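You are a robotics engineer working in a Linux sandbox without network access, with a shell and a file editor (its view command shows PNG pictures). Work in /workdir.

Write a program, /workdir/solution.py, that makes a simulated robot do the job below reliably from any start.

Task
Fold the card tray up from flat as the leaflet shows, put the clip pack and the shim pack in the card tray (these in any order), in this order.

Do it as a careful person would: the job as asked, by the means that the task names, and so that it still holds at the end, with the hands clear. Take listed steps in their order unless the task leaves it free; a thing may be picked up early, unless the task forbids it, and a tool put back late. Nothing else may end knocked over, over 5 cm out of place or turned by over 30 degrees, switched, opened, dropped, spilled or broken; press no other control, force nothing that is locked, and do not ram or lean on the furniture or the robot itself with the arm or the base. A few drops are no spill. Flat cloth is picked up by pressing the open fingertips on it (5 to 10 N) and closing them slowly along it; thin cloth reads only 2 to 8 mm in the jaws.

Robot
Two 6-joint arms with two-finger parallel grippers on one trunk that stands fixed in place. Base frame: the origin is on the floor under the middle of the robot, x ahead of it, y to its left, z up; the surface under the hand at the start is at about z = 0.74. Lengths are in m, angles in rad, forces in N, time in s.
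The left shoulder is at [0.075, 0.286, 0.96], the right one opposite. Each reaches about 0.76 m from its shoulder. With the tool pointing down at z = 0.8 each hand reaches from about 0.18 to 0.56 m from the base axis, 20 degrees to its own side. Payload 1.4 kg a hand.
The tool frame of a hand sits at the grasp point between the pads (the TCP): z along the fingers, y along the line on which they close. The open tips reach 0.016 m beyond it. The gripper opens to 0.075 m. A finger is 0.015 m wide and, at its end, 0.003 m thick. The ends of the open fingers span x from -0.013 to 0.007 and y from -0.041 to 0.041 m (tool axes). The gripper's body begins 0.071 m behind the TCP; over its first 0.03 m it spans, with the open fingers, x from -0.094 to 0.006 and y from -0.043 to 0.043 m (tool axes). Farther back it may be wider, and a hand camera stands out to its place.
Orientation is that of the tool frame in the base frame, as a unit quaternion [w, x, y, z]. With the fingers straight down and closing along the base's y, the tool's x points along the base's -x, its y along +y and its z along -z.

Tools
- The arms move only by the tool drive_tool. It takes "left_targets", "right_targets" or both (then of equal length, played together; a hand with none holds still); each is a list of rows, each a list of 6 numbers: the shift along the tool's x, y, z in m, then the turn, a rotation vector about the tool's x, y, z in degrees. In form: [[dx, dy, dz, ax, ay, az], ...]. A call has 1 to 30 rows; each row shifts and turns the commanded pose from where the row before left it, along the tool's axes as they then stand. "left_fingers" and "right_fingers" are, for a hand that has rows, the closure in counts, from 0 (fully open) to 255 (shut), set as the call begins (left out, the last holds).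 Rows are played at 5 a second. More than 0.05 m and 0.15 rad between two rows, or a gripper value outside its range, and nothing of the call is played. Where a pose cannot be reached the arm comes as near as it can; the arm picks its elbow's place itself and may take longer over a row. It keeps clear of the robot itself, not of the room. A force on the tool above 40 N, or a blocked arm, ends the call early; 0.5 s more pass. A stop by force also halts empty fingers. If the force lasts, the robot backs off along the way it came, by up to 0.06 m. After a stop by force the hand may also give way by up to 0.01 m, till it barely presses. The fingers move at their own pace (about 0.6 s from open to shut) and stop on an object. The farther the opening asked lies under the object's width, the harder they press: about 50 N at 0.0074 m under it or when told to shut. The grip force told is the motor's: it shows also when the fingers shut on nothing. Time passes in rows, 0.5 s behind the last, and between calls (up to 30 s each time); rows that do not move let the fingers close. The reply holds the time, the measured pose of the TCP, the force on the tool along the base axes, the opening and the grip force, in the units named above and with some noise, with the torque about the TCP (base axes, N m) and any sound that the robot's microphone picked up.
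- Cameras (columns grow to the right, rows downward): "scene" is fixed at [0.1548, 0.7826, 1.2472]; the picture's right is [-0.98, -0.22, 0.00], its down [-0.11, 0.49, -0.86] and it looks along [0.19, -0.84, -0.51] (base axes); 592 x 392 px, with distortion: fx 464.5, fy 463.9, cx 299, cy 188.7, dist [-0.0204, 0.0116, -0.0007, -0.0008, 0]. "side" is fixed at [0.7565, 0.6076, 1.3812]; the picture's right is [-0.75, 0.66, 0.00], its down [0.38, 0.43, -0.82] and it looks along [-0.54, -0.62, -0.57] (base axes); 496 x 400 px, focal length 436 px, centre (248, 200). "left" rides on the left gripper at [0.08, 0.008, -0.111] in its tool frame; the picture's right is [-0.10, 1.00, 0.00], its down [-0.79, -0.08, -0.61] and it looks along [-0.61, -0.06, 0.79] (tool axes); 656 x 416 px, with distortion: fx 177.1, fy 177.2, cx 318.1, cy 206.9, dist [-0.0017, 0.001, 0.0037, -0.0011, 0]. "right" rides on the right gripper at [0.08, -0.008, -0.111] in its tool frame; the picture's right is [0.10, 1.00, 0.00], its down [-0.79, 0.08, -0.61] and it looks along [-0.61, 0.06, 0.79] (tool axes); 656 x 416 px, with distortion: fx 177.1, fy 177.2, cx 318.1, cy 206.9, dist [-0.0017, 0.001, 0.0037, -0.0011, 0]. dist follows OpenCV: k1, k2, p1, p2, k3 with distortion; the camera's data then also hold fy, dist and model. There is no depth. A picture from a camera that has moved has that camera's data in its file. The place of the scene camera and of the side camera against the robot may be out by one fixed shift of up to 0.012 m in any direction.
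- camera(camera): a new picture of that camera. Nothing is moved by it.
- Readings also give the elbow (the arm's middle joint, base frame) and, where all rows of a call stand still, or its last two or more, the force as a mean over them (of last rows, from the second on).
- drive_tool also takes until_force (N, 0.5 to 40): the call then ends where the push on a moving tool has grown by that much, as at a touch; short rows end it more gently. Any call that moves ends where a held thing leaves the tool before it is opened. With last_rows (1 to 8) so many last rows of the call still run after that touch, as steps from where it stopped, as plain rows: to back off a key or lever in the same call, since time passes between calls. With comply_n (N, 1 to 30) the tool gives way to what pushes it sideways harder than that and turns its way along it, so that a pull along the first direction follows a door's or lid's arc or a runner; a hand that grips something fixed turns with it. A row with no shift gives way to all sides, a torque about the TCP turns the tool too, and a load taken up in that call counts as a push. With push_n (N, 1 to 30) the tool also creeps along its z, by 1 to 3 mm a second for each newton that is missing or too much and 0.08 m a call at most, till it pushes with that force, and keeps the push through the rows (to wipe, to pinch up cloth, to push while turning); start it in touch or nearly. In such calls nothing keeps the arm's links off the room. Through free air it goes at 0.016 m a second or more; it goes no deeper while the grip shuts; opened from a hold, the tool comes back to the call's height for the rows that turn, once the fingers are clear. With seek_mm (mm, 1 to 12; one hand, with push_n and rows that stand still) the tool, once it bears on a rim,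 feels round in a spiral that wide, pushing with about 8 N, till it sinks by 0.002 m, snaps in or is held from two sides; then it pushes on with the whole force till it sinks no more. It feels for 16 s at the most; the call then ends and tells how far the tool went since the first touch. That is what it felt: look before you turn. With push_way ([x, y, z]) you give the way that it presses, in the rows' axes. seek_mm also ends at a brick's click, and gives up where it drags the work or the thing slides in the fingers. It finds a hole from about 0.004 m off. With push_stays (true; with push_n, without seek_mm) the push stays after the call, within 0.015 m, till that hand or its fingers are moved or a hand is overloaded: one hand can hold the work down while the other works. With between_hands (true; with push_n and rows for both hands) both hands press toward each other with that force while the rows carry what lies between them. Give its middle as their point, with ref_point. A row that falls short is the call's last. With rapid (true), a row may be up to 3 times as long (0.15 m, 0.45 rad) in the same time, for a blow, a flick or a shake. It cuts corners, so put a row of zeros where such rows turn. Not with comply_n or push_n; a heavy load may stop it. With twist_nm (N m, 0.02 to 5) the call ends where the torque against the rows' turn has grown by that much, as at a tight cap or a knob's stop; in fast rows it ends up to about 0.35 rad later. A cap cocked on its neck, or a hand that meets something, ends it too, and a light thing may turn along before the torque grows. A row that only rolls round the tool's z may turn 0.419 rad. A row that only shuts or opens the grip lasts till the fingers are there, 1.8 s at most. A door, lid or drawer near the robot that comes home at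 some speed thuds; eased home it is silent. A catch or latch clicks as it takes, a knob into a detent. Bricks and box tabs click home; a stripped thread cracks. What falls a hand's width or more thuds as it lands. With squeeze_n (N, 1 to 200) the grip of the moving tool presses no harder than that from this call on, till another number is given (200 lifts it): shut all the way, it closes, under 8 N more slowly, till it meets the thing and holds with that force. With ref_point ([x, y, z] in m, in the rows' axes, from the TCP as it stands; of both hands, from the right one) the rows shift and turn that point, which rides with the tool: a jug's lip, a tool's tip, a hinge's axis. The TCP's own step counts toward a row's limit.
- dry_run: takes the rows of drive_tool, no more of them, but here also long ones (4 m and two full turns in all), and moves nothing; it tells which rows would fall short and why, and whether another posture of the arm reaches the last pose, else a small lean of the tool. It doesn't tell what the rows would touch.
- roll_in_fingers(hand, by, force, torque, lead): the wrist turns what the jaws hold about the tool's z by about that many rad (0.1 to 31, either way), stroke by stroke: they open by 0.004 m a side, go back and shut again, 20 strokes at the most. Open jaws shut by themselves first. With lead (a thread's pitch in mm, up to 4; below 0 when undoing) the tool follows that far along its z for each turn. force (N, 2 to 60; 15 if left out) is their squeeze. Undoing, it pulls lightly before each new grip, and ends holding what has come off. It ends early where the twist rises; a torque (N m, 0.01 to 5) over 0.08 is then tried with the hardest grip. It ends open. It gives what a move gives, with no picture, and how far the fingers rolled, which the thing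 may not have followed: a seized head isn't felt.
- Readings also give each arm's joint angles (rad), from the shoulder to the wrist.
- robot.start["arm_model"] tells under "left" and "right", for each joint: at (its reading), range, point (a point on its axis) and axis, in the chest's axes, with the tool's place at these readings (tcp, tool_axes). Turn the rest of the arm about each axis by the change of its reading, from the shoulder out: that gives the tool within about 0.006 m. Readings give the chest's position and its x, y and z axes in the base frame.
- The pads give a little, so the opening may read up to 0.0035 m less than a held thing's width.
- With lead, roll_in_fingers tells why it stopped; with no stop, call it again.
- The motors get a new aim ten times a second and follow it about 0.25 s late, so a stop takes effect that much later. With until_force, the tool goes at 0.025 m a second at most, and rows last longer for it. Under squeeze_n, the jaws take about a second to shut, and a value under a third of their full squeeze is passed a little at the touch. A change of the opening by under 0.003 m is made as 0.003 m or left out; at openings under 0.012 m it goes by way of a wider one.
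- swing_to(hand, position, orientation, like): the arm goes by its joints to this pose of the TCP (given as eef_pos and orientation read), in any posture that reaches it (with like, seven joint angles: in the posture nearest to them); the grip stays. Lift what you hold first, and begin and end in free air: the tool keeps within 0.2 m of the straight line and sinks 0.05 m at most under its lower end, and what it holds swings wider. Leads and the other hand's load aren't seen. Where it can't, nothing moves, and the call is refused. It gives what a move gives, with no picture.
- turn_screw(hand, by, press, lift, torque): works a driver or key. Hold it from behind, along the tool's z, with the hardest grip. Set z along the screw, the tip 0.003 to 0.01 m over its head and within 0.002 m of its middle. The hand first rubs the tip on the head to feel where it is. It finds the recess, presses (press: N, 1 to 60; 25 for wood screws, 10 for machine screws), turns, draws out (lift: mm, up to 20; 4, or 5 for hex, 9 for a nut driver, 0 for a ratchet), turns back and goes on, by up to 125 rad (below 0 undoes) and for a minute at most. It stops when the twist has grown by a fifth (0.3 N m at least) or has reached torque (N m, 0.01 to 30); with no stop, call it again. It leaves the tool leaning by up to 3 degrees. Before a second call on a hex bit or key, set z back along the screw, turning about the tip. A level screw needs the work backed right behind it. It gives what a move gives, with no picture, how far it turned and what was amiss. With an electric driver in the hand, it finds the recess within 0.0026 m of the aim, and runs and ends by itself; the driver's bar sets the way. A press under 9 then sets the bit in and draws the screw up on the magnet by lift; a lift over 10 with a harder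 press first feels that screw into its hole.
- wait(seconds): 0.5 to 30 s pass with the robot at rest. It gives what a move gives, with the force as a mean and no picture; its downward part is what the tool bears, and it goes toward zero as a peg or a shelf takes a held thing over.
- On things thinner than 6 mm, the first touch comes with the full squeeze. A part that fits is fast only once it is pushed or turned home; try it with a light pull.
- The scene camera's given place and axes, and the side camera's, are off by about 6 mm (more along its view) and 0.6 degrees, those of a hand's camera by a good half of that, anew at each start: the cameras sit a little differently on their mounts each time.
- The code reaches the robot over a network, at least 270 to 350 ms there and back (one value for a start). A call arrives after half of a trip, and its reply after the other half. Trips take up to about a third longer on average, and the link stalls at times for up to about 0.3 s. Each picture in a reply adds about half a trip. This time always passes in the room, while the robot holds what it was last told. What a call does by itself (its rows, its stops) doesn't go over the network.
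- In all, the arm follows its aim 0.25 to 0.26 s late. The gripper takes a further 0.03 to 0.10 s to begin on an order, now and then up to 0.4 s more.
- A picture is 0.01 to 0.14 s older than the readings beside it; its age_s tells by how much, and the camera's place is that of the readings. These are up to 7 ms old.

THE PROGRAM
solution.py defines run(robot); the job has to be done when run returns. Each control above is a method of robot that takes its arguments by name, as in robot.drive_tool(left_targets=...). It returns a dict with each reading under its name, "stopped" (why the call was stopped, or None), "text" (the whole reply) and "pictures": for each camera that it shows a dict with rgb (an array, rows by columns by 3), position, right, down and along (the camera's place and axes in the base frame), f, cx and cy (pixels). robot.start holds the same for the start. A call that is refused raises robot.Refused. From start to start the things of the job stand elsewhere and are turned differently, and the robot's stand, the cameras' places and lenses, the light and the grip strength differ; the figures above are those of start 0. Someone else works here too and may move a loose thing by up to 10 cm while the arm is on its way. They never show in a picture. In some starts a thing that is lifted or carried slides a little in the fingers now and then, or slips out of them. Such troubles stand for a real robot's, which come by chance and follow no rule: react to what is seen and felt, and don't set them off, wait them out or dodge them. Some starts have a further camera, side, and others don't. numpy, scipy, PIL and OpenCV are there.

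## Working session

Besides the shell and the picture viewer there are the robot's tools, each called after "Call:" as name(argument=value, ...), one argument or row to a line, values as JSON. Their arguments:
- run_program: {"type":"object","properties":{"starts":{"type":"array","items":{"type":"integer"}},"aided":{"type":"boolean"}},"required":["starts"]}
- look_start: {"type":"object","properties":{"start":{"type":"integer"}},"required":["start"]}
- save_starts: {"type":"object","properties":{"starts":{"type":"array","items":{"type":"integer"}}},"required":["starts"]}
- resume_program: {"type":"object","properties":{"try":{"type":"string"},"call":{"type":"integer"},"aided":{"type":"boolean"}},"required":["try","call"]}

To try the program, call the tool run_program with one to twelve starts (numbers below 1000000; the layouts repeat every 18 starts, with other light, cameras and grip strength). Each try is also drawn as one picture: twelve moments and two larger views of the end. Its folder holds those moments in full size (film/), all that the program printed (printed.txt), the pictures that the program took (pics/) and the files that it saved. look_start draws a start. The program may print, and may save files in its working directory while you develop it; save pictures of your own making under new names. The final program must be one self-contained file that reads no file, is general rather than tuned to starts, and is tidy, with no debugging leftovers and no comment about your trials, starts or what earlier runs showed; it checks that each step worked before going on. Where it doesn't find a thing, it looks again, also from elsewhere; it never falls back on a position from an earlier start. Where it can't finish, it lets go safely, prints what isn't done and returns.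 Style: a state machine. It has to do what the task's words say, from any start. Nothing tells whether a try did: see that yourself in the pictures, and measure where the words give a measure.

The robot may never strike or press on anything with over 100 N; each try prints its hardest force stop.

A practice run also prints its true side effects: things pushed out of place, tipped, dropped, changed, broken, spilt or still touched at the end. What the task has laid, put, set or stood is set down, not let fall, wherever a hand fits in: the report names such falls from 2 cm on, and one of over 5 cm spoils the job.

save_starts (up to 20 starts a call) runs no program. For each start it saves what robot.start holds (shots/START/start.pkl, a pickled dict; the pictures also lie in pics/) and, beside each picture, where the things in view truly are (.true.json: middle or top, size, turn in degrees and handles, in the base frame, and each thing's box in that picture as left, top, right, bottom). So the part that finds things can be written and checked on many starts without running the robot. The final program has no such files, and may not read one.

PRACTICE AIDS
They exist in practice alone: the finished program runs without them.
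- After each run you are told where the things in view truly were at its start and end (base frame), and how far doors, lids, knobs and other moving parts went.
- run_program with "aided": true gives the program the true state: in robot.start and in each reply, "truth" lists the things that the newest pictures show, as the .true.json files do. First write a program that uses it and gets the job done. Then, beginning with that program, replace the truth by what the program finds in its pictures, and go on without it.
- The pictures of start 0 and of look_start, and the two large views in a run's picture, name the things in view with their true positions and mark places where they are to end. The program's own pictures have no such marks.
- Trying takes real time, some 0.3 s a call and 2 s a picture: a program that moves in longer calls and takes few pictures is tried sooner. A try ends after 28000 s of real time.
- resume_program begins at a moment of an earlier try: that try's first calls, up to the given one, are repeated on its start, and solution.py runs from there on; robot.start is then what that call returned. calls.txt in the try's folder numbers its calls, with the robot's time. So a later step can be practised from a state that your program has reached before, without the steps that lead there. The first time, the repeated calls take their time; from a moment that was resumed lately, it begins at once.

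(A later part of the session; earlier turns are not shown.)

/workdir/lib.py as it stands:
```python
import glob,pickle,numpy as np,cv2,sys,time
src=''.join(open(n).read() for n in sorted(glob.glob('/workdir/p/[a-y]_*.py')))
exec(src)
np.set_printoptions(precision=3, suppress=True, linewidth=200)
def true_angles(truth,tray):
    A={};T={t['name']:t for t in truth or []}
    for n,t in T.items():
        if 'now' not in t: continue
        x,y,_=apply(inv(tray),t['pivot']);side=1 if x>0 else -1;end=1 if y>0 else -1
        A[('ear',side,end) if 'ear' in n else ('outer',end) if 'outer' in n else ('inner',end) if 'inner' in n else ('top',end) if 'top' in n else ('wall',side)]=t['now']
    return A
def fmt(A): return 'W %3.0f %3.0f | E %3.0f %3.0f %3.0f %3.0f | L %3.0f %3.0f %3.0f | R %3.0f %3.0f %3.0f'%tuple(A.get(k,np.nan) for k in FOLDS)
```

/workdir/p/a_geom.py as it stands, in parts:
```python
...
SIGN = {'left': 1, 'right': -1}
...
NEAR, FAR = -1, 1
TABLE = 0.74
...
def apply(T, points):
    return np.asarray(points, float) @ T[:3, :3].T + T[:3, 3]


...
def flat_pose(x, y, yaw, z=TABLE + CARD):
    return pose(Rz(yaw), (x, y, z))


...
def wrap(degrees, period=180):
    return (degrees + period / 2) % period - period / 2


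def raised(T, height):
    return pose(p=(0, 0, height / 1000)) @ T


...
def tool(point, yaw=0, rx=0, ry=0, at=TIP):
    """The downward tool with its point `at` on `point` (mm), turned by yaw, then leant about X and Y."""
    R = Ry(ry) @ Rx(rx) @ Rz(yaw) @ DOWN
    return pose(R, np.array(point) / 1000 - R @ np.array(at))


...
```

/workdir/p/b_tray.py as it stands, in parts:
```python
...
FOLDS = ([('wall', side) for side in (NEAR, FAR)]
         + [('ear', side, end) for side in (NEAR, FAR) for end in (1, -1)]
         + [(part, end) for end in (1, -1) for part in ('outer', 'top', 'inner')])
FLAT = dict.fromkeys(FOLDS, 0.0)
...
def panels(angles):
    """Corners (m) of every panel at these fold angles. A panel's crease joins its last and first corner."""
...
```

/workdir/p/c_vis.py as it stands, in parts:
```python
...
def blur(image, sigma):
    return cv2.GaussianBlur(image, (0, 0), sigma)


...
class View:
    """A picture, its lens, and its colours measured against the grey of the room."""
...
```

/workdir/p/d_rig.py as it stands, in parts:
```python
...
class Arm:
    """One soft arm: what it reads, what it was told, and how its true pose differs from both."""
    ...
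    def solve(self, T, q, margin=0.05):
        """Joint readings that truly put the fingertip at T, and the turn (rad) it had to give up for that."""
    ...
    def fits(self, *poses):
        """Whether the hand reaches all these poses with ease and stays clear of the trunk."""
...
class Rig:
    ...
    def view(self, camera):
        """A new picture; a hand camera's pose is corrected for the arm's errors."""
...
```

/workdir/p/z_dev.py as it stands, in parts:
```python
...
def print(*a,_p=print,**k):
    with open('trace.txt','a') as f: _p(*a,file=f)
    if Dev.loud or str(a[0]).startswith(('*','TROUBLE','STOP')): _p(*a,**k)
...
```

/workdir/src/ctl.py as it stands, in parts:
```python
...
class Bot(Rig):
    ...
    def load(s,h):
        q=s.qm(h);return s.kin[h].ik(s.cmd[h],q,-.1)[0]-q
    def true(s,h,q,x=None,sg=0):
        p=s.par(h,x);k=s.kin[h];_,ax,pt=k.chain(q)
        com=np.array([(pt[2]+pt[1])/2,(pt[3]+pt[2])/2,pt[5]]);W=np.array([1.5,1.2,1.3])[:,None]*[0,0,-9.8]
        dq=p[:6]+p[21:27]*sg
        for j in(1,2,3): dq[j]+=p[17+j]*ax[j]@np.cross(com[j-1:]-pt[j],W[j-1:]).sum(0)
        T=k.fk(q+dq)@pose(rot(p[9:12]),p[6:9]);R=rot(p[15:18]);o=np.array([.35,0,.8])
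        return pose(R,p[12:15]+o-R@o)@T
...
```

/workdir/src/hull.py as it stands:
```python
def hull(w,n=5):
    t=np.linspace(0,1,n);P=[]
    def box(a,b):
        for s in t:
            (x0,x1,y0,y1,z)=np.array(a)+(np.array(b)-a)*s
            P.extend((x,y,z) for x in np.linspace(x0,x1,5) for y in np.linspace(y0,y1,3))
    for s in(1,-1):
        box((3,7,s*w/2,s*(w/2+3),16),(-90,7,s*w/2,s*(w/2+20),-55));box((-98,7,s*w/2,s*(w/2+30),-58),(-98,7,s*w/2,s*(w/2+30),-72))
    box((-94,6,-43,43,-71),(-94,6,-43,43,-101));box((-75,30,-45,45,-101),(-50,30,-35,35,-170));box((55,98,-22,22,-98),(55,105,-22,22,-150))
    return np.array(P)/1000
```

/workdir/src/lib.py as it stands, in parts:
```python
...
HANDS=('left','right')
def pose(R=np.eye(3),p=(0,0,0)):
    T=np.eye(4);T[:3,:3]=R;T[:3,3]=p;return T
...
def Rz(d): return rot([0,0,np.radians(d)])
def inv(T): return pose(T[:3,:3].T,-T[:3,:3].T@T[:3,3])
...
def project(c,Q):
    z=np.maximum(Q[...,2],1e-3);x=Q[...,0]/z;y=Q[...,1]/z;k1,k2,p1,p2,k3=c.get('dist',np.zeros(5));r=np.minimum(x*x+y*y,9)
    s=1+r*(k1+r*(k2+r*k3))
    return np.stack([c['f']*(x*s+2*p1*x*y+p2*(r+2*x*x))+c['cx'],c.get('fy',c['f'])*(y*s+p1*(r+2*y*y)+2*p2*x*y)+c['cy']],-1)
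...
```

View /workdir/v/a.png

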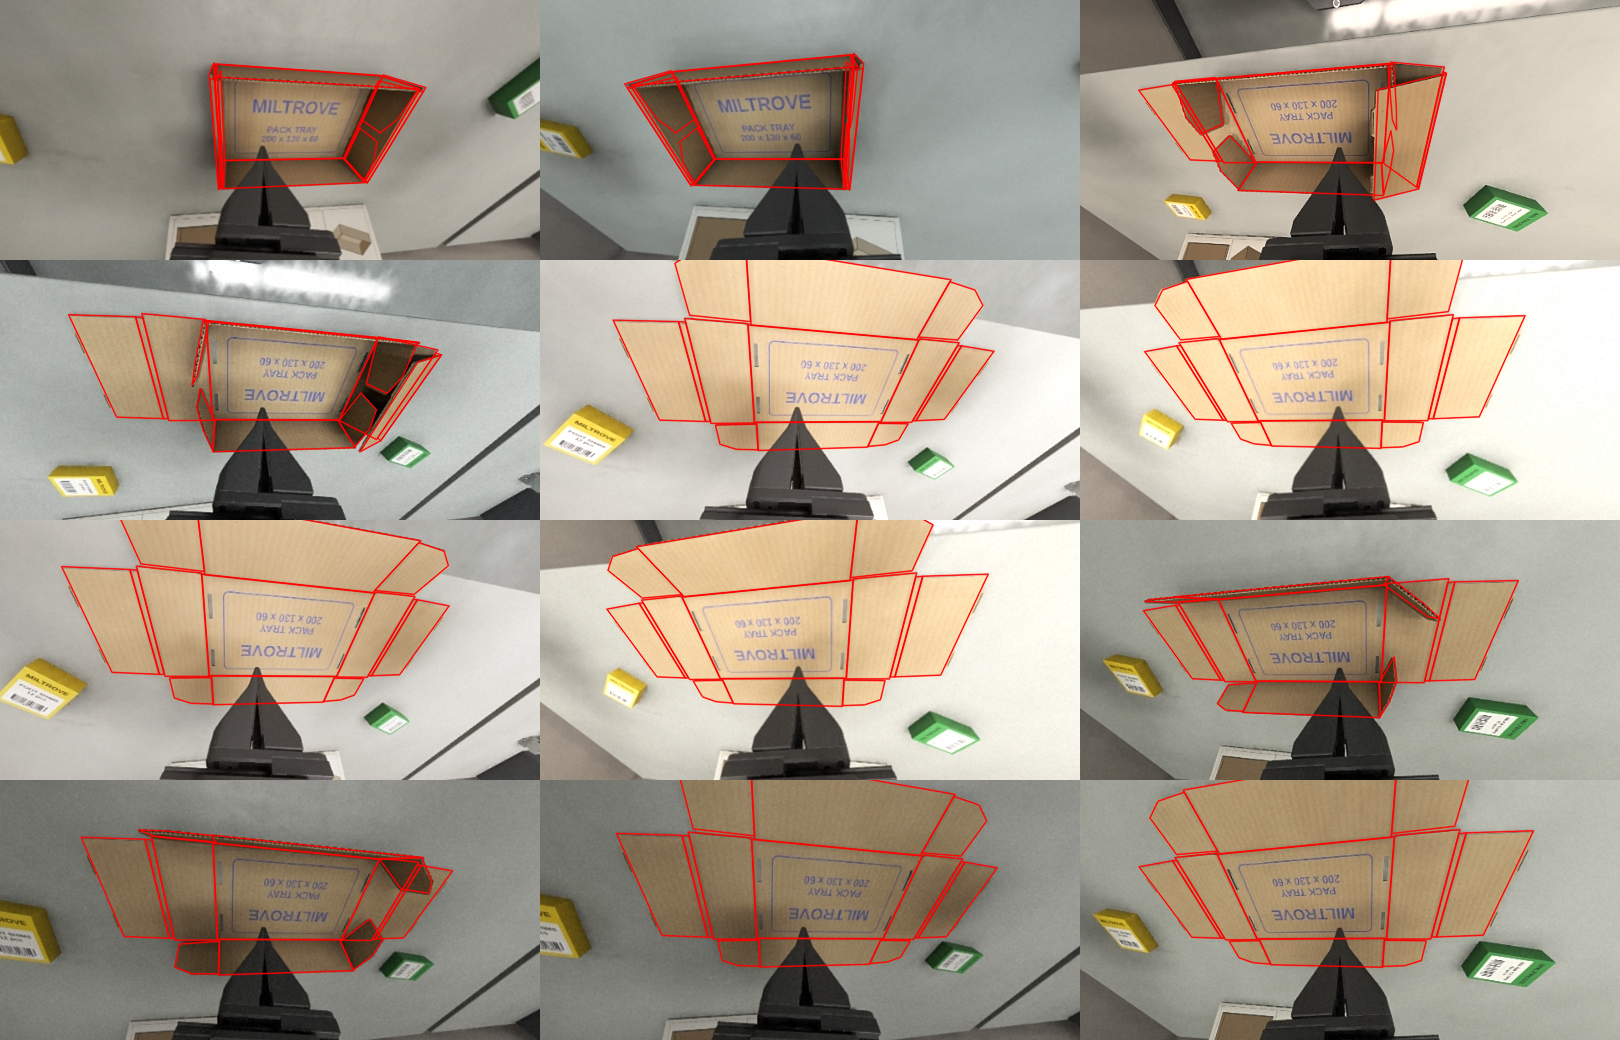

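```bash
cd /workdir && cat > est2.py <<'E'
from lib import *
FLAP_SHAPES = ((0, 0, 0), (0, 0, 10), (22, 0, 9), (40, 10, 10), (55, 35, 25), (53, 34, 68), (75, 60, 85), (90, 81, 98))
class Likeness:
    """How well the tray at some fold angles explains a picture: card where its panels are, each evenly lit."""
    STEP = 2
    def __init__(self, view):
        self.view, self.eye = view, inv(view.tray)[:3, 3]
        every = np.s_[::self.STEP, ::self.STEP]
        self.clear = view.clear[every] > 0
        card = np.clip(blur(view.card, 0.7) * 1.6 - 0.3, 0, 1)
        self.doubt = (1 - 2 * card)[every][self.clear]
        self.light = blur(view.light, 0.7)[every][self.clear]
    def misfit(self, slabs):
        labels = np.zeros(self.clear.shape, np.uint8)
        order = sorted(slabs, key=lambda s: (s[:, 2].max() > 0.005, -np.linalg.norm(s.mean(0) - self.eye)))
        pixels = self.view.project(apply(self.view.tray, np.vstack(order))) * 16 / self.STEP
        for label, corners in enumerate(np.split(pixels.astype(np.int32), np.cumsum([len(s) for s in order])[:-1]), 1):
            cv2.fillConvexPoly(labels, cv2.convexHull(corners), label, shift=4)
        labels = labels[self.clear]
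        on = np.flatnonzero(labels)
        labels, light = labels[on], self.light[on]
        shade = np.bincount(labels, light) / np.maximum(np.bincount(labels), 1)
        return self.doubt[on].sum() + LAM*np.minimum(((light - shade[labels]) / SIG) ** 2, 1).sum()
def slabs(angles):
    out=[]
    for c in panels(angles).values():
        n=np.cross(c[1]-c[0],c[-1]-c[0]);n*=THK/np.linalg.norm(n)
        out.append(np.vstack([c+n,c-n]))
    return out
def measure(views, belief):
    L=[Likeness(v) for v in views]
    def cost(A):
        s=slabs(A)
        return sum(l.misfit(s) for l in L)+PRI*sum(abs(A[k]-belief[k]) for k in FOLDS)
    A=dict(belief)
    def best(keys, options):
        A.update(min((dict(A, **{}) | dict(zip(keys, o)) for o in options), key=cost))
    for side in (NEAR,FAR):
        best([('wall',side)],[(a,) for a in range(0,101,6)])
    for end in (1,-1):
        best([(p,end) for p in ('outer','top','inner')],FLAP_SHAPES)
        for side in (NEAR,FAR):
            if A['wall',side]>45: best([('ear',side,end)],[(a,) for a in (0,20,40,60,76,90)])
    for steps in ((-12,-6,0,6,12),(-4,-2,0,2,4)):
        for k in FOLDS:
            if k[0]!='top': best([k],[(A[k]+d,) for d in steps if A[k]+d>=0])
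    return A
LAM,SIG,THK,PRI=map(float,sys.argv[1:5])
D=pickle.load(open('/tmp/ds1.pkl','rb'));E=[];t0=time.time()
for r,a,b in D:
    V=[]
    for e in (a,b):
        v=View(e['c']);v.tray=e['seen'];V.append(v)
    A=measure(V,FLAT);e=np.array([A[k]-b['A'][k] for k in FOLDS]);E.append(e)
    if np.abs(e[:2]).max()>4 or np.abs(e).max()>12: print(r[5:],b['n'],'\n  T',fmt(b['A']),'\n  M',fmt(A))
E=np.array(E);print(np.median(E,0));print(np.percentile(np.abs(E),90,axis=0),(time.time()-t0)/len(D))
E
python3 est2.py 1 0.5 0.001 0.05
```

```text
068_start0 133 
  T W  82   0 | E  -1  -1   0   0 | L   0   0  -0 | R   0   0  -0 
  M W  92   0 | E   0   0   0   0 | L   0   0   0 | R   0   0   0
068_start0 166 
  T W  82   7 | E  -1  -1   0   0 | L   0   0  -0 | R  -0   0  -0 
  M W  92   6 | E   0   0   0   0 | L   0   0   0 | R   0   0   0
068_start0 188 
  T W  81  26 | E  -1  -1   0   0 | L   0   0  -0 | R   0   0  -0 
  M W  92  24 | E   0   0   0   0 | L   0   0   0 | R   0   0   0
068_start0 219 
  T W  81  83 | E  -1  -1  -2  -2 | L   0   0  -0 | R   0   0  -0 
  M W  90  84 | E   0   0   0   2 | L   0   0   0 | R   0   0   0
068_start0 253 
  T W  74  73 | E  75  -1  76  -2 | L   0   0  -0 | R   0   0  -0 
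  M W  76  18 | E  76   0   0  14 | L   0   0   0 | R   0   0   0
068_start0 287 
  T W  75  73 | E  75  75  76  74 | L  -0   0  -0 | R   0   0  -0 
  M W  76  14 | E  76  76   2   0 | L   0   0   0 | R   0   0   0
068_start0 353 
  T W  88  90 | E  90  74  90  74 | L  90  81  98 | R   0   0  -0 
  M W  92   0 | E 106  72   0   2 | L  90  81  84 | R   0   0   0
068_start0 419 
  T W  91  89 | E  90  90  90  90 | L  90  81  98 | R  90  80  99 
  M W  92   0 | E 106 100   2   2 | L  92  81  86 | R  92  81  92
068_start13 145 
  T W  82   0 | E  -4  -4   0   0 | L   0   0  -0 | R   0   0  -0 
  M W  92   0 | E   0   0   0   0 | L   0   0   0 | R   0   0   0
068_start13 178 
  T W  82   8 | E  -4  -4   0   0 | L   0   0  -0 | R   0   0  -0 
  M W  92   6 | E   0   0   0   0 | L   0   0   0 | R   0   0   0
068_start13 200 
  T W  82  27 | E  -4  -4   0   0 | L   0   0  -0 | R   0   0  -0 
  M W  92  24 | E   0   0   0   0 | L   0   0   0 | R   0   0   0
068_start13 231 
  T W  82  83 | E  -4  -4  -4  -4 | L   0   0  -0 | R   0   0  -0 
  M W  92  84 | E   0   2   0   0 | L   0   0   0 | R   0   0   0
068_start13 265 
  T W  72  74 | E  76  -4  74  -4 | L   0   0  -0 | R   0   0  -0 
  M W  74  20 | E  78   0   0  10 | L   0   0   0 | R   0   0   0
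068_start13 299 
  T W  75  74 | E  76  74  74  76 | L   0   0  -0 | R   0   0  -0 
  M W  76  18 | E  78  74   0   0 | L   0   0   0 | R   0   0   0
068_start13 371 
  T W  82  83 | E  82  74  82  76 | L  53  34  68 | R   0   0  -0 
  M W  84   8 | E  78  74   0   6 | L  55  34  66 | R   0   0   0
068_start2 93 
  T W   8   0 | E   0   0   0   0 | L   0   0  -0 | R   0   0  -0 
  M W   0   0 | E   2   2   0   0 | L   0   0   0 | R   0   0   0
068_start2 145 
  T W  74   0 | E   0   0   0   0 | L   0   0  -0 | R   0   0  -0 
  M W  76   0 | E   0   0   0   0 | L  37  34  82 | R   0   0   0
068_start2 173 
  T W  83   0 | E  -2  -2   0   0 | L   0   0  -0 | R   0   0  -0 
  M W  92   0 | E   0   0   0   0 | L   0   0   0 | R   0   0   0
068_start2 194 
  T W  83   8 | E  -2  -2   0   0 | L   0   0  -0 | R   0   0  -0 
  M W  94   4 | E   0   0   0   0 | L   0   0   0 | R   0   0   0
068_start2 216 
  T W  83  27 | E  -2  -2   0   0 | L   0   0  -0 | R   0   0  -0 
  M W  94  12 | E   0   0   0   2 | L  75  60  69 | R   0   0   0
068_start2 247 
  T W  82  67 | E  -2  -2   0   0 | L   0   0  -0 | R   0   0  -0 
  M W  92  68 | E   0   0   0   0 | L   0   0   0 | R   0   0   0
068_start2 275 
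  T W  82  77 | E  -2  -2  -1  -1 | L   0   0  -0 | R   0   0  -0 
  M W  92  78 | E   0   0   0   0 | L   0   0   0 | R   0   0   0
068_start2 333 
  T W  75  73 | E  75  -2  73  -1 | L  -0   0  -0 | R   0   0  -0 
  M W  76  18 | E  78   0   0  12 | L   0   0   0 | R   0   0   0
068_start2 367 
  T W  74  71 | E  75  75  73  74 | L   0   0  -0 | R   0   0  -0 
  M W  76  20 | E  76  74   0   2 | L   0   0   0 | R   0   0   0
068_start8 265 
  T W  77  73 | E  36  -1  75  -6 | L   0   0   0 | R   0   0  -0 
  M W  78  18 | E  36   0   0  16 | L   0   0   0 | R   0   0   0
068_start8 299 
  T W  72  74 | E  36  76  75  77 | L  -0   0   0 | R   0   0  -0 
  M W  74  14 | E  36  76   2   0 | L   0   0   0 | R   0   0   0
068_start8 371 
  T W  75  83 | E  74  76  81  77 | L  48  35  71 | R   1   0  -0 
  M W  76   8 | E 104  78   0   2 | L  51  34  68 | R   0   0   2
069_start13 327 
  T W  75  66 | E  76  74  74  76 | L   0   0  -0 | R   0   0  -0 
  M W  76  24 | E  78  76   0   0 | L   0   0   0 | R   0   0   0
069_start13 367 
  T W  75  66 | E  60  58  66  68 | L   0   0  -0 | R   0   0  -0 
  M W  76  24 | E  62  58   0   4 | L   0   0   0 | R   0   0   0
069_start13 483 
  T W  82  83 | E  81  59  82  68 | L  51  56  39 | R   1   0  -0 
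  M W  84   6 | E 100  60   6   4 | L  49  34  66 | R   0   0   0
070_start13 371 
  T W  88  89 | E  90  74  90  76 | L  90  81  98 | R   0   0  -0 
  M W  88   0 | E 106  76   4   6 | L  90  81  86 | R   0   0   0
070_start13 443 
  T W  91  90 | E  90  90  90  90 | L  90  82  98 | R  90  81  98 
  M W  90   0 | E 106 100   0   2 | L  90  81  82 | R  92  81  92
071_start10 81 
  T W   7   0 | E   0   0   0   0 | L   0   0  -0 | R   0   0  -0 
  M W   2   0 | E   2   2   0   0 | L   0   0   0 | R   0   0   0
071_start10 134 
  T W  81   0 | E  -1  -1   0   0 | L   0   0  -0 | R   0   0   0 
  M W  92   0 | E   0   0   0   0 | L   0   0   0 | R   0   0   0
071_start10 155 
  T W  80   8 | E  -1  -1   0   0 | L   0   0  -0 | R   0   0  -0 
  M W  92   6 | E   0   0   0   0 | L   0   0   0 | R   0   0   0
071_start10 177 
  T W  80  26 | E  -1  -1   0   0 | L   0   0  -0 | R   0   0  -0 
  M W  92  24 | E   0   0   0   0 | L   0   0   0 | R   0   0   0
071_start10 208 
  T W  80  82 | E  -1  -1  -1  -1 | L   0   0  -0 | R   0   0  -0 
  M W  92  84 | E   0   0   0   0 | L   0   0   0 | R   0   0   0
071_start10 238 
  T W  78  69 | E  77  -1  75  -1 | L   0   0  -0 | R   0   0  -0 
  M W  78  24 | E  78   0   2  16 | L   0   0   0 | R   0   0   0
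071_start10 268 
  T W  79  76 | E  77  78  75  77 | L   0   0  -0 | R   0   0  -0 
  M W  80  16 | E  78  78   2   0 | L   0   0   0 | R   0   0   0
071_start10 339 
  T W  88  89 | E  90  78  90  77 | L  90  80  99 | R   0   0  -0 
  M W  92   0 | E 106  78   4   2 | L  90  81  86 | R   0   0   0
071_start10 411 
  T W  91  90 | E  90  90  90  90 | L  90  80  99 | R  90  81  98 
  M W  92   0 | E 106 100   2   0 | L  90  81  84 | R  92  81  92
071_start2 93 
  T W   9   0 | E   0   0   0   0 | L   0   0  -0 | R   0   0  -0 
  M W   0   0 | E   0   0   0   0 | L   0   0   0 | R   0   0   0
071_start2 145 
  T W  81   0 | E  -1  -1   0   0 | L   0   0  -0 | R   0   0  -0 
  M W  92   0 | E   0   0   0   0 | L  37  34  68 | R   0   0   0
071_start2 166 
  T W  81   7 | E  -1  -1   0   0 | L  -0   0  -0 | R   0   0  -0 
  M W  92   4 | E   0   0   0   0 | L   0   0   0 | R   0   0   0
071_start2 188 
  T W  81  26 | E  -1  -1   0   0 | L   0   0  -0 | R   0   0  -0 
  M W  92  22 | E   0   0   0   0 | L   0   0   0 | R   0   0   0
071_start2 219 
  T W  81  82 | E  -1  -1  -1  -1 | L   0   0  -0 | R   0   0  -0 
  M W  92  84 | E   0   0   0   0 | L   0   0   0 | R   0   0   0
071_start2 249 
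  T W  77  74 | E  78  -1  76  -1 | L   0   0  -0 | R   0   0  -0 
  M W  78  18 | E  80   0   0   8 | L   0   0   0 | R   0   0   0
071_start2 279 
  T W  79  76 | E  78  77  76  76 | L   0   0  -0 | R   0   0  -0 
  M W  80  12 | E  80  78   2   4 | L   0   0   0 | R   0   0   0
071_start2 350 
  T W  88  89 | E  90  77  90  76 | L  90  80  99 | R   0   0  -0 
  M W  90   0 | E 106  78   6   0 | L  90  81  84 | R   0   0   0
071_start2 422 
  T W  91  90 | E  90  90  90  90 | L  90  80  99 | R  90  81  98 
  M W  92   0 | E 106 100   2   0 | L  92  81  90 | R  92  81  94
071_start8 146 
  T W  81   0 | E  -1  -1   0   0 | L   0   0  -0 | R   0   0  -0 
  M W  90   0 | E   0   0   0   0 | L   0   0   0 | R   0   0   0
071_start8 167 
  T W  81   8 | E  -1  -1   0   0 | L   0   0  -0 | R   0   0  -0 
  M W  90   6 | E   0   0   0   0 | L   0   0   0 | R   0   0   0
071_start8 189 
  T W  81  27 | E  -1  -1   0   0 | L   0   0  -0 | R   0   0  -0 
  M W  90  24 | E   0   0   0   0 | L   0   0   0 | R   0   0   0
071_start9 81 
  T W   8   0 | E   0   0   0   0 | L   0   0   0 | R   0   0  -0 
  M W   0   0 | E   2   4   0   0 | L   0   0   0 | R   0   0   0
071_start9 133 
  T W  81   0 | E  -1  -1   0   0 | L   0   0  -0 | R   0   0  -0 
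  M W  92   0 | E   0   0   0   0 | L   0   0   0 | R   0   0   0
071_start9 166 
  T W  81   8 | E  -1  -1   0   0 | L   0   0  -0 | R  -0   0  -0 
  M W  92   6 | E   0   0   0   0 | L   0   0   0 | R   0   0   0
071_start9 188 
  T W  81  26 | E  -1  -1   0   0 | L   0   0  -0 | R   0   0  -0 
  M W  92  24 | E   0   0   0   0 | L   0   0   0 | R   0   0   0
071_start9 219 
  T W  80  82 | E  -1  -1  -1  -1 | L   0   0  -0 | R   0   0  -0 
  M W  90  82 | E   0   0   0   0 | L   0   0   0 | R   0   0   0
071_start9 249 
  T W  78  79 | E  77  -1  76  -1 | L   0   0  -0 | R   0   0  -0 
  M W  78  10 | E  80   0   0   4 | L   0   0   0 | R   0   0   0
071_start9 279 
  T W  79  74 | E  77  79  76  78 | L   0   0  -0 | R   0   0  -0 
  M W  80  12 | E  80  80   2   6 | L   0   0   0 | R   0   0   0
071_start9 351 
  T W  88  89 | E  90  78  90  77 | L  90  80  99 | R   1   0  -0 
  M W  90   0 | E 106  80   0   4 | L  90  81  84 | R   0   0   0
071_start9 423 
  T W  91  89 | E  90  90  90  90 | L  90  80  99 | R  90  81  98 
  M W  92   0 | E 106  98   0   6 | L  90  81  84 | R  92  81  90
[ 1.8 -1.9  1.2  1.1  0.   0.   0.  -0.1  0.   0.  -0.1  0. ]
[11.1  89.   16.4   4.2  85.6  76.04  0.66  0.7  14.92  0.54  0.1   0.  ] 0.4283196895937376
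```

```bash
cd /workdir && cat > est1.py <<'E'
from lib import *
D=pickle.load(open('/tmp/ds1.pkl','rb'))
ims=[]
for r,a,b in D:
  if (r[5:],b['n']) in (('068_start2',145),('068_start2',216),('071_start10',134)):
    for e in (a,b):
        im=e['c']['rgb'][...,::-1].copy();v=View(e['c'])
        m=np.clip(v.card*160+40,0,255).astype(np.uint8);m=np.dstack([m,m,m]);m[v.clear==0]=(100,0,0)
        ims+=[im[20:300,80:570],m[20:300,80:570]]
cv2.imwrite('v/a.png',np.vstack([np.hstack(ims[i:i+4]) for i in range(0,12,4)]))
E
python3 est1.py
```

```text
(no output)
```

View /workdir/v/a.png

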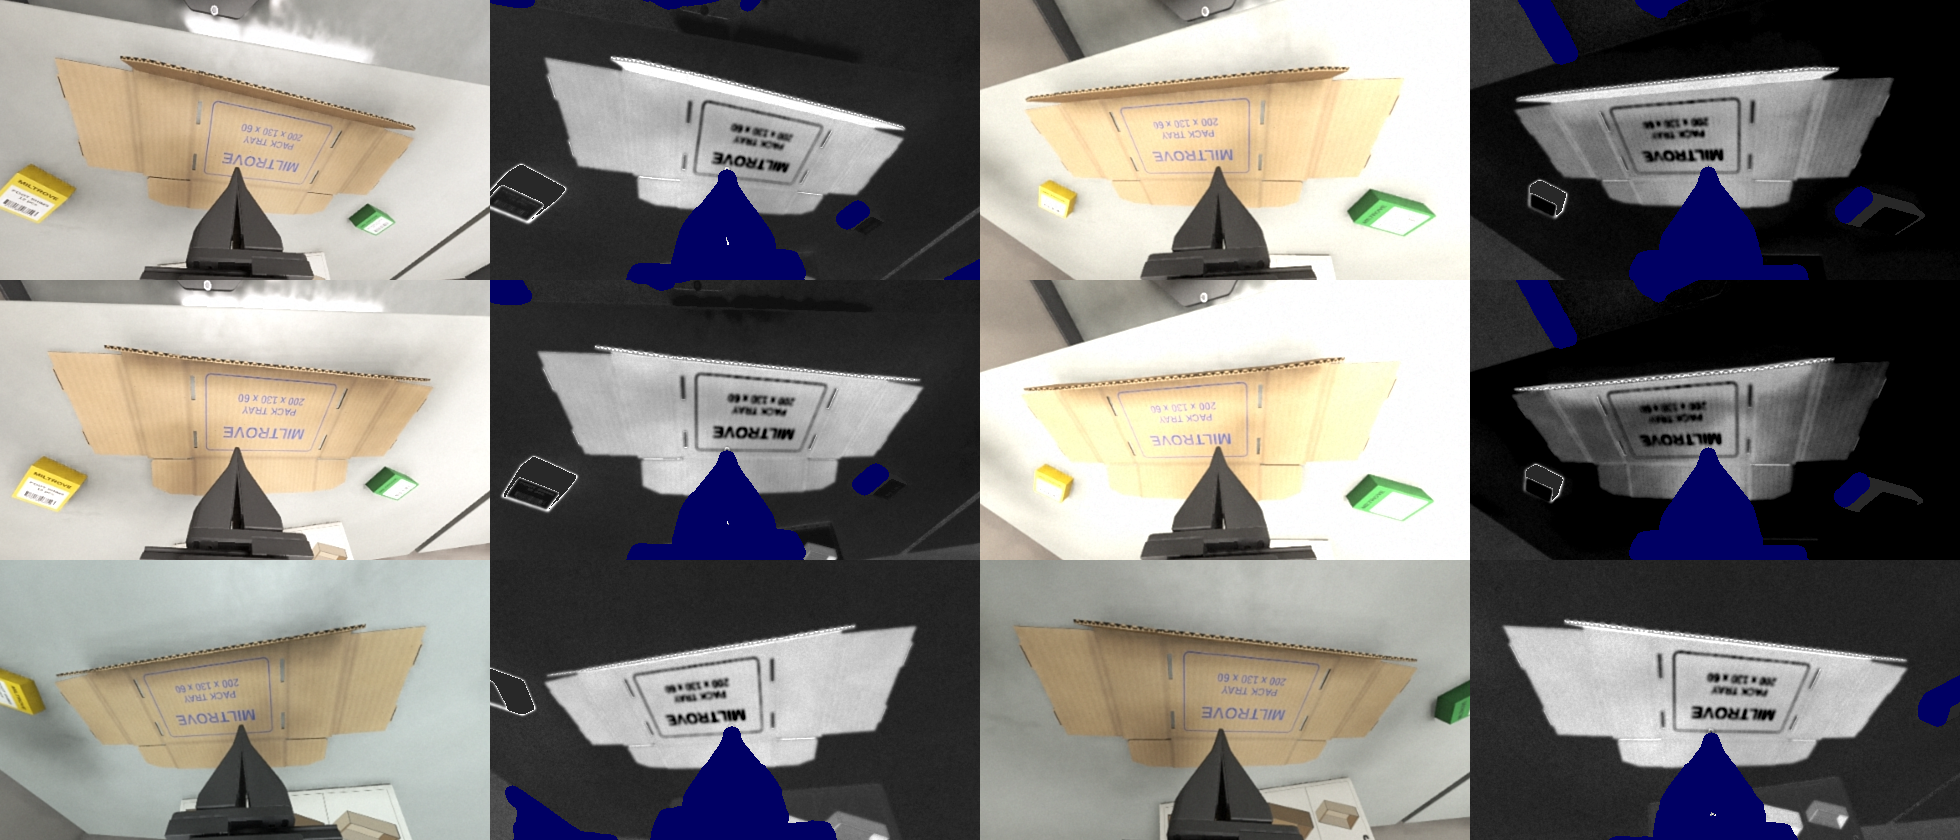

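```bash
cd /workdir && python3 - <<'E'
import json,glob
for s in range(18):
    T={}
    for f in glob.glob(f'shots/{s}/pics/*.true.json'):
        d=json.load(open(f));d=d if isinstance(d,list) else d.get('things',d)
        for t in d: T[t['name']]=t
    if s==0: print(T['clip pack'],set(T))
    print(s,*['%s(%.0f %.0f %.0f)%s'%(n[:4],T[n]['centre'][0]*1e3,T[n]['centre'][1]*1e3,(T[n]['yaw']+90)%180-90,[round(v*1e3) for v in T[n]['size']] if n!='card tray' and n!='leaflet' else '') for n in('card tray','clip pack','shim pack','leaflet') if n in T])
E
sed -n 1,200p sim2.py | head -60
```

```text
{'name': 'clip pack', 'centre': [0.322, 0.342, 0.753], 'size': [0.052, 0.085, 0.026], 'yaw': 62.0, 'tilt': 0, 'foot_top_z': [0.74, 0.766], 'box': [423, 119, 482, 171]} {'card tray left wall top', 'card tray inside', 'card tray right back ear', 'card tray', 'card tray right wall top', 'card tray right outer wall', 'card tray left front ear', 'card tray left outer wall', 'shim pack', 'card tray right inner wall', 'clip pack', 'card tray left back ear', 'card tray left inner wall', 'card tray right front ear', 'card tray front wall', 'card tray back wall'}
0 card(337 -27 -79) clip(322 342 62)[52, 85, 26] shim(411 -395 -16)[55, 75, 22]
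1 card(532 108 -73) clip(646 534 -12)[52, 85, 26] shim(563 -222 -74)[55, 75, 22]
2 card(532 65 -78) clip(590 339 -24)[52, 85, 26] shim(522 -262 42)[55, 75, 22]
3 card(359 169 -62) clip(448 469 -74)[52, 85, 26] shim(450 -200 65)[55, 75, 22]
4 card(325 -54 -68) clip(509 183 -15)[52, 85, 26] shim(420 -408 -8)[55, 75, 22]
5 card(266 202 -54) clip(105 507 21)[52, 85, 26] shim(394 -97 -63)[55, 75, 22]
6 card(438 -80 -90) clip(430 351 -19)[52, 85, 26] shim(593 -368 -32)[55, 75, 22]
7 card(414 -106 -90) clip(531 148 -6)[52, 85, 26] shim(594 -284 49)[55, 75, 22]
8 card(414 68 63) clip(532 338 -13)[52, 85, 26] shim(445 -287 75)[55, 75, 22]
9 card(434 -64 -83) clip(506 283 11)[52, 85, 26] shim(532 -528 70)[55, 75, 22]
10 card(454 -50 72) clip(385 352 42)[52, 85, 26] shim(346 -343 -30)[55, 75, 22]
11 card(415 143 -83) clip(377 558 83)[52, 85, 26] shim(405 -214 -40)[55, 75, 22]
12 card(527 -94 -77) clip(539 294 -8)[52, 85, 26] shim(591 -376 -54)[55, 75, 22]
13 card(505 31 70) clip(562 328 -21)[52, 85, 26] shim(597 -290 -6)[55, 75, 22]
14 card(499 -15 -68) clip(506 340 57)[52, 85, 26] shim(623 -396 -83)[55, 75, 22]
15 card(412 -130 75) clip(502 314 -31)[52, 85, 26] shim(545 -347 -27)[55, 75, 22]
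16 card(491 -5 -88) clip(378 345 -70)[52, 85, 26] shim(518 -352 29)[55, 75, 22]
17 card(455 109 45) clip(395 403 80)[52, 85, 26] shim(593 -208 -46)[55, 75, 22]
# offline reach/clearance check with a perfect robot
import sys,pickle,json
from scipy.spatial import cKDTree
exec(open('/workdir/solution.py').read());exec(open('/workdir/src/hull.py').read())
class Fake:
    Refused=KeyError
    def __init__(s,n): s.start=pickle.load(open(f'shots/{n}/start.pkl','rb'));s.r={k:v for k,v in s.start.items() if k!='pictures'};s.M={}
    def wait(s,**k): return s.r
    def drive_tool(s,**a):
        rig=Dev.J.rig;P={h:rig.arms[h].command for h in HANDS};Q={h:rig.arms[h].q for h in HANDS};m=dict(jc=9,body=9,hh=9,turn=0)
        for h in HANDS:
            if h+'_fingers' in a: s.r[h+'_grip_width']=(.075*(1-a[h+'_fingers']/255)+.002*(a.get('squeeze_n',200)<100)) if a.get('squeeze_n',200)>25 else .062 if a['squeeze_n']>10 else .009
        for k in range(max(len(a.get(h+'_targets',[])) for h in HANDS)):
            C={}
            for h in HANDS:
                A=rig.arms[h]
                if h+'_targets' in a:
                    r=np.array(a[h+'_targets'][k]);assert np.linalg.norm(r[:3])<.05 and np.linalg.norm(r[3:])<8.59;P[h]=P[h]@from_six(np.r_[r[:3],np.radians(r[3:])]);Q[h]=A.kin.inverse(P[h],Q[h])[0]
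                    m['jc']=min(m['jc'],np.minimum(Q[h]-A.kin.limits[:,0],A.kin.limits[:,1]-Q[h]).min())
                H=apply(P[h],hull(1000*s.r[h+'_grip_width']));m['body']=min(m['body'],np.maximum(H[:,0]-.155,H[:,2]-.91).min());J=A.kin.chain(Q[h])[2]
                C[h]=H,np.array([J[2]+(J[3]-J[2])*t for t in np.linspace(0,1,8)]+[(J[3]+J[4])/2,J[4],J[5]])
            d=lambda a,b:cKDTree(a).query(b)[0].min();(x,b),(c,e)=C.values();m['hh']=min(m['hh'],d(x,c),d(x,e)-.04,d(b,c)-.04,d(b,e)-.08)
        for h in HANDS:
            s.r[h+'_eef_pos']=P[h][:3,3];s.r[h+'_orientation']=np.roll(Rotation.from_matrix(P[h][:3,:3]).as_quat(),1);s.r[h+'_joint angles']=np.insert(Q[h],2,0)
        for k in m: s.M[k]=min(s.M.get(k,9),m[k])
        return s.r
def setup(n,tray):
    R=Fake(n);J=Dev.J=Job(R);J.rig.tray=tray;Eyes.look=lambda *a,**k:True;Arm.learn_lag=lambda s:None;Dev.V=0;J.hands.rest(*HANDS);return R,J
_solve=Arm.solve
def solve(s,T,q,margin=.05):
    q,t=_solve(s,T,q,margin)
    if margin==.05: M=Dev.J.rig.robot.M;M['turn']=max(M.get('turn2',0),t);M['turn2']=M['turn']
    return q,t
Arm.solve=solve
def trial(R,J,name,f):
    R.M.clear()
    try: f()
    except Trouble as e:
        for a in J.rig.arms.values(): a.relax()
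        J.hands.rest(*HANDS);return name+':'+str(e)
    M=R.M;b=['%s%.3f'%(k,M[k]) for k,t in(('jc',.01),('body',.005),('hh',.028)) if M.get(k,9)<t]+(['turn%.0f'%(57.3*M['turn2'])] if M.get('turn2',0)>.02 else [])
    return name+':'+','.join(b) if b else ''
if __name__=='__main__':
  for a in sys.argv[1:]:
    x,y,yaw=map(float,a.split(','));R,J=setup(6,flat_pose(x,y,yaw));H=J.hands;h='left';o='right';out=[]
    T=lambda n,f:out.append(trial(R,J,n,f))
    T('cal',lambda:H.calibrate(h))
    for side in(NEAR,FAR):
        T('pinch%d'%side,lambda:(H.pinch_wall(h,side),J.inspect(h)));T('raise%d'%side,lambda:(H.raise_wall(h,side,27),J.inspect(h)))
    for side in(NEAR,FAR): T('break%d'%side,lambda:(H.rest(h),H.hold(o,*((14,56,-10) if side==NEAR else(-25,56,-17))),H.break_wall(h,side,150),H.rest(h),H.lift(o),J.inspect(o)))
    for h,o in(HANDS,HANDS[::-1]):
        T('ears'+h,lambda:(H.rest(h),H.hold(o,-5,45),H.fold_ear(h,FAR),H.fold_ear(h,NEAR),H.rest(h),H.lift(o),J.inspect(o)))
        T('end'+h,lambda:(H.rest(h),H.hold(o,-15,60),H.pinch_flap(h),H.raise_flap(h),H.roll_end(h),H.rest(h),J.inspect(o)))
    print(a,*[x for x in out if x],flush=True)
```

```bash
cd /workdir && cat > reach2.py <<'E'
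from lib import *
import json
st=pickle.load(open('shots/0/start.pkl','rb'));A={h:Arm(h,st) for h in HANDS};print(A['left'].kin.limits.T)
for h in HANDS: A[h].aim=A[h].solve(tool((310,SIGN[h]*300,900),-SIGN[h]*20),A[h].q)[0]
for s in range(18):
    T={}
    for f in glob.glob(f'shots/{s}/pics/*.true.json'):
        d=json.load(open(f));d=d if isinstance(d,list) else d.get('things',d)
        for t in d: T[t['name']]=t
    o=[]
    for n,h in(('clip pack','left'),('shim pack','right')):
        t=T[n];P=flat_pose(*t['centre'][:2],t['yaw']-90,TABLE);ok=[]
        for flip in(0,180):
            r=''
            for lean in(-15,0,10,20,30,40):
                G=P@pose(Rz(flip))@tool((0,0,6),0,0,-lean)
                r+='#' if A[h].fits(raised(G,100),G) else '+' if A[h].fits(raised(G,40),G) else '.'
            ok.append('%4.0f %s'%(wrap(t['yaw']-90+flip,360),r))
        o.append('%s(%.0f %.0f) %s'%(n[:4],*np.array(t['centre'][:2])*1000,' '.join(ok)))
    print(s,*o)
for x,y in((.39,-.04),(.43,.08),(.37,0),(.43,-.04)):
    print(x,y,[''.join('#' if A[h].fits(*[raised(flat_pose(x,y,0)@tool((-5,Y,6),0,0,-lean),z) for z in(95,0)]) else '.' for lean in(0,10,20,30,40)) for h in HANDS for Y in(38,-38)])
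E
python3 reach2.py
```

```text
[[-2.583 -1.536  0.45  -1.536  0.035 -2.059]
 [ 3.019  2.059  3.054  1.536  3.107  2.059]]
0 clip(322 342)  -28 ####..  152 ...... shim(411 -395)   74 ###### -106 ######
1 clip(646 534) -102 ......   78 ...... shim(563 -222)   16 ..#### -164 ......
2 clip(590 339)   66 ...### -114 #..... shim(522 -262)  -48 .#####  132 ......
3 clip(448 469) -164 ......   16 .##### shim(450 -200)  -25 +#####  155 ......
4 clip(509 183)   75 ###### -105 ###### shim(420 -408)   82 #####.  -98 ######
5 clip(105 507)  111 ......  -69 ...... shim(394 -97) -153 ......   27 +#####
6 clip(430 351) -109 ##....   71 ###### shim(593 -368) -122 #+....   58 ...+##
7 clip(531 148)  -96 .#####   84 ###+.. shim(594 -284)  139 ......  -41 ...###
8 clip(532 338) -103 ####..   77 +##### shim(445 -287)  -15 +#####  165 ......
9 clip(506 283)  101 #####.  -79 ###### shim(532 -528)  160 ......  -20 ..+###
10 clip(385 352)  132 #.....  -48 ###### shim(346 -343) -120 ###...   60 ######
11 clip(377 558)  173 ......   -7 ###### shim(405 -214)   50 ###### -130 ......
12 clip(539 294)   82 ######  -98 ####++ shim(591 -376) -144 ......   36 ...###
13 clip(562 328) -111 ##....   69 .+#### shim(597 -290)  -96 ......   84 ......
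14 clip(506 340)  147 ......  -33 .##### shim(623 -396)    7 ....## -173 ......
15 clip(502 314) -121 ......   59 +##### shim(545 -347)   63 .##### -117 ###...
16 clip(378 345) -160 ......   20 ###### shim(518 -352)  -61 .#####  119 ......
17 clip(395 403)  -10 ######  170 ...... shim(593 -208)   44 ...### -136 ......
0.39 -0.04 ['#####', '.####', '#####', '#####']
0.43 0.08 ['#####', '#####', '...##', '.####']
0.37 0 ['#####', '#####', '#####', '#####']
0.43 -0.04 ['#####', '..###', '#####', '#####']
```

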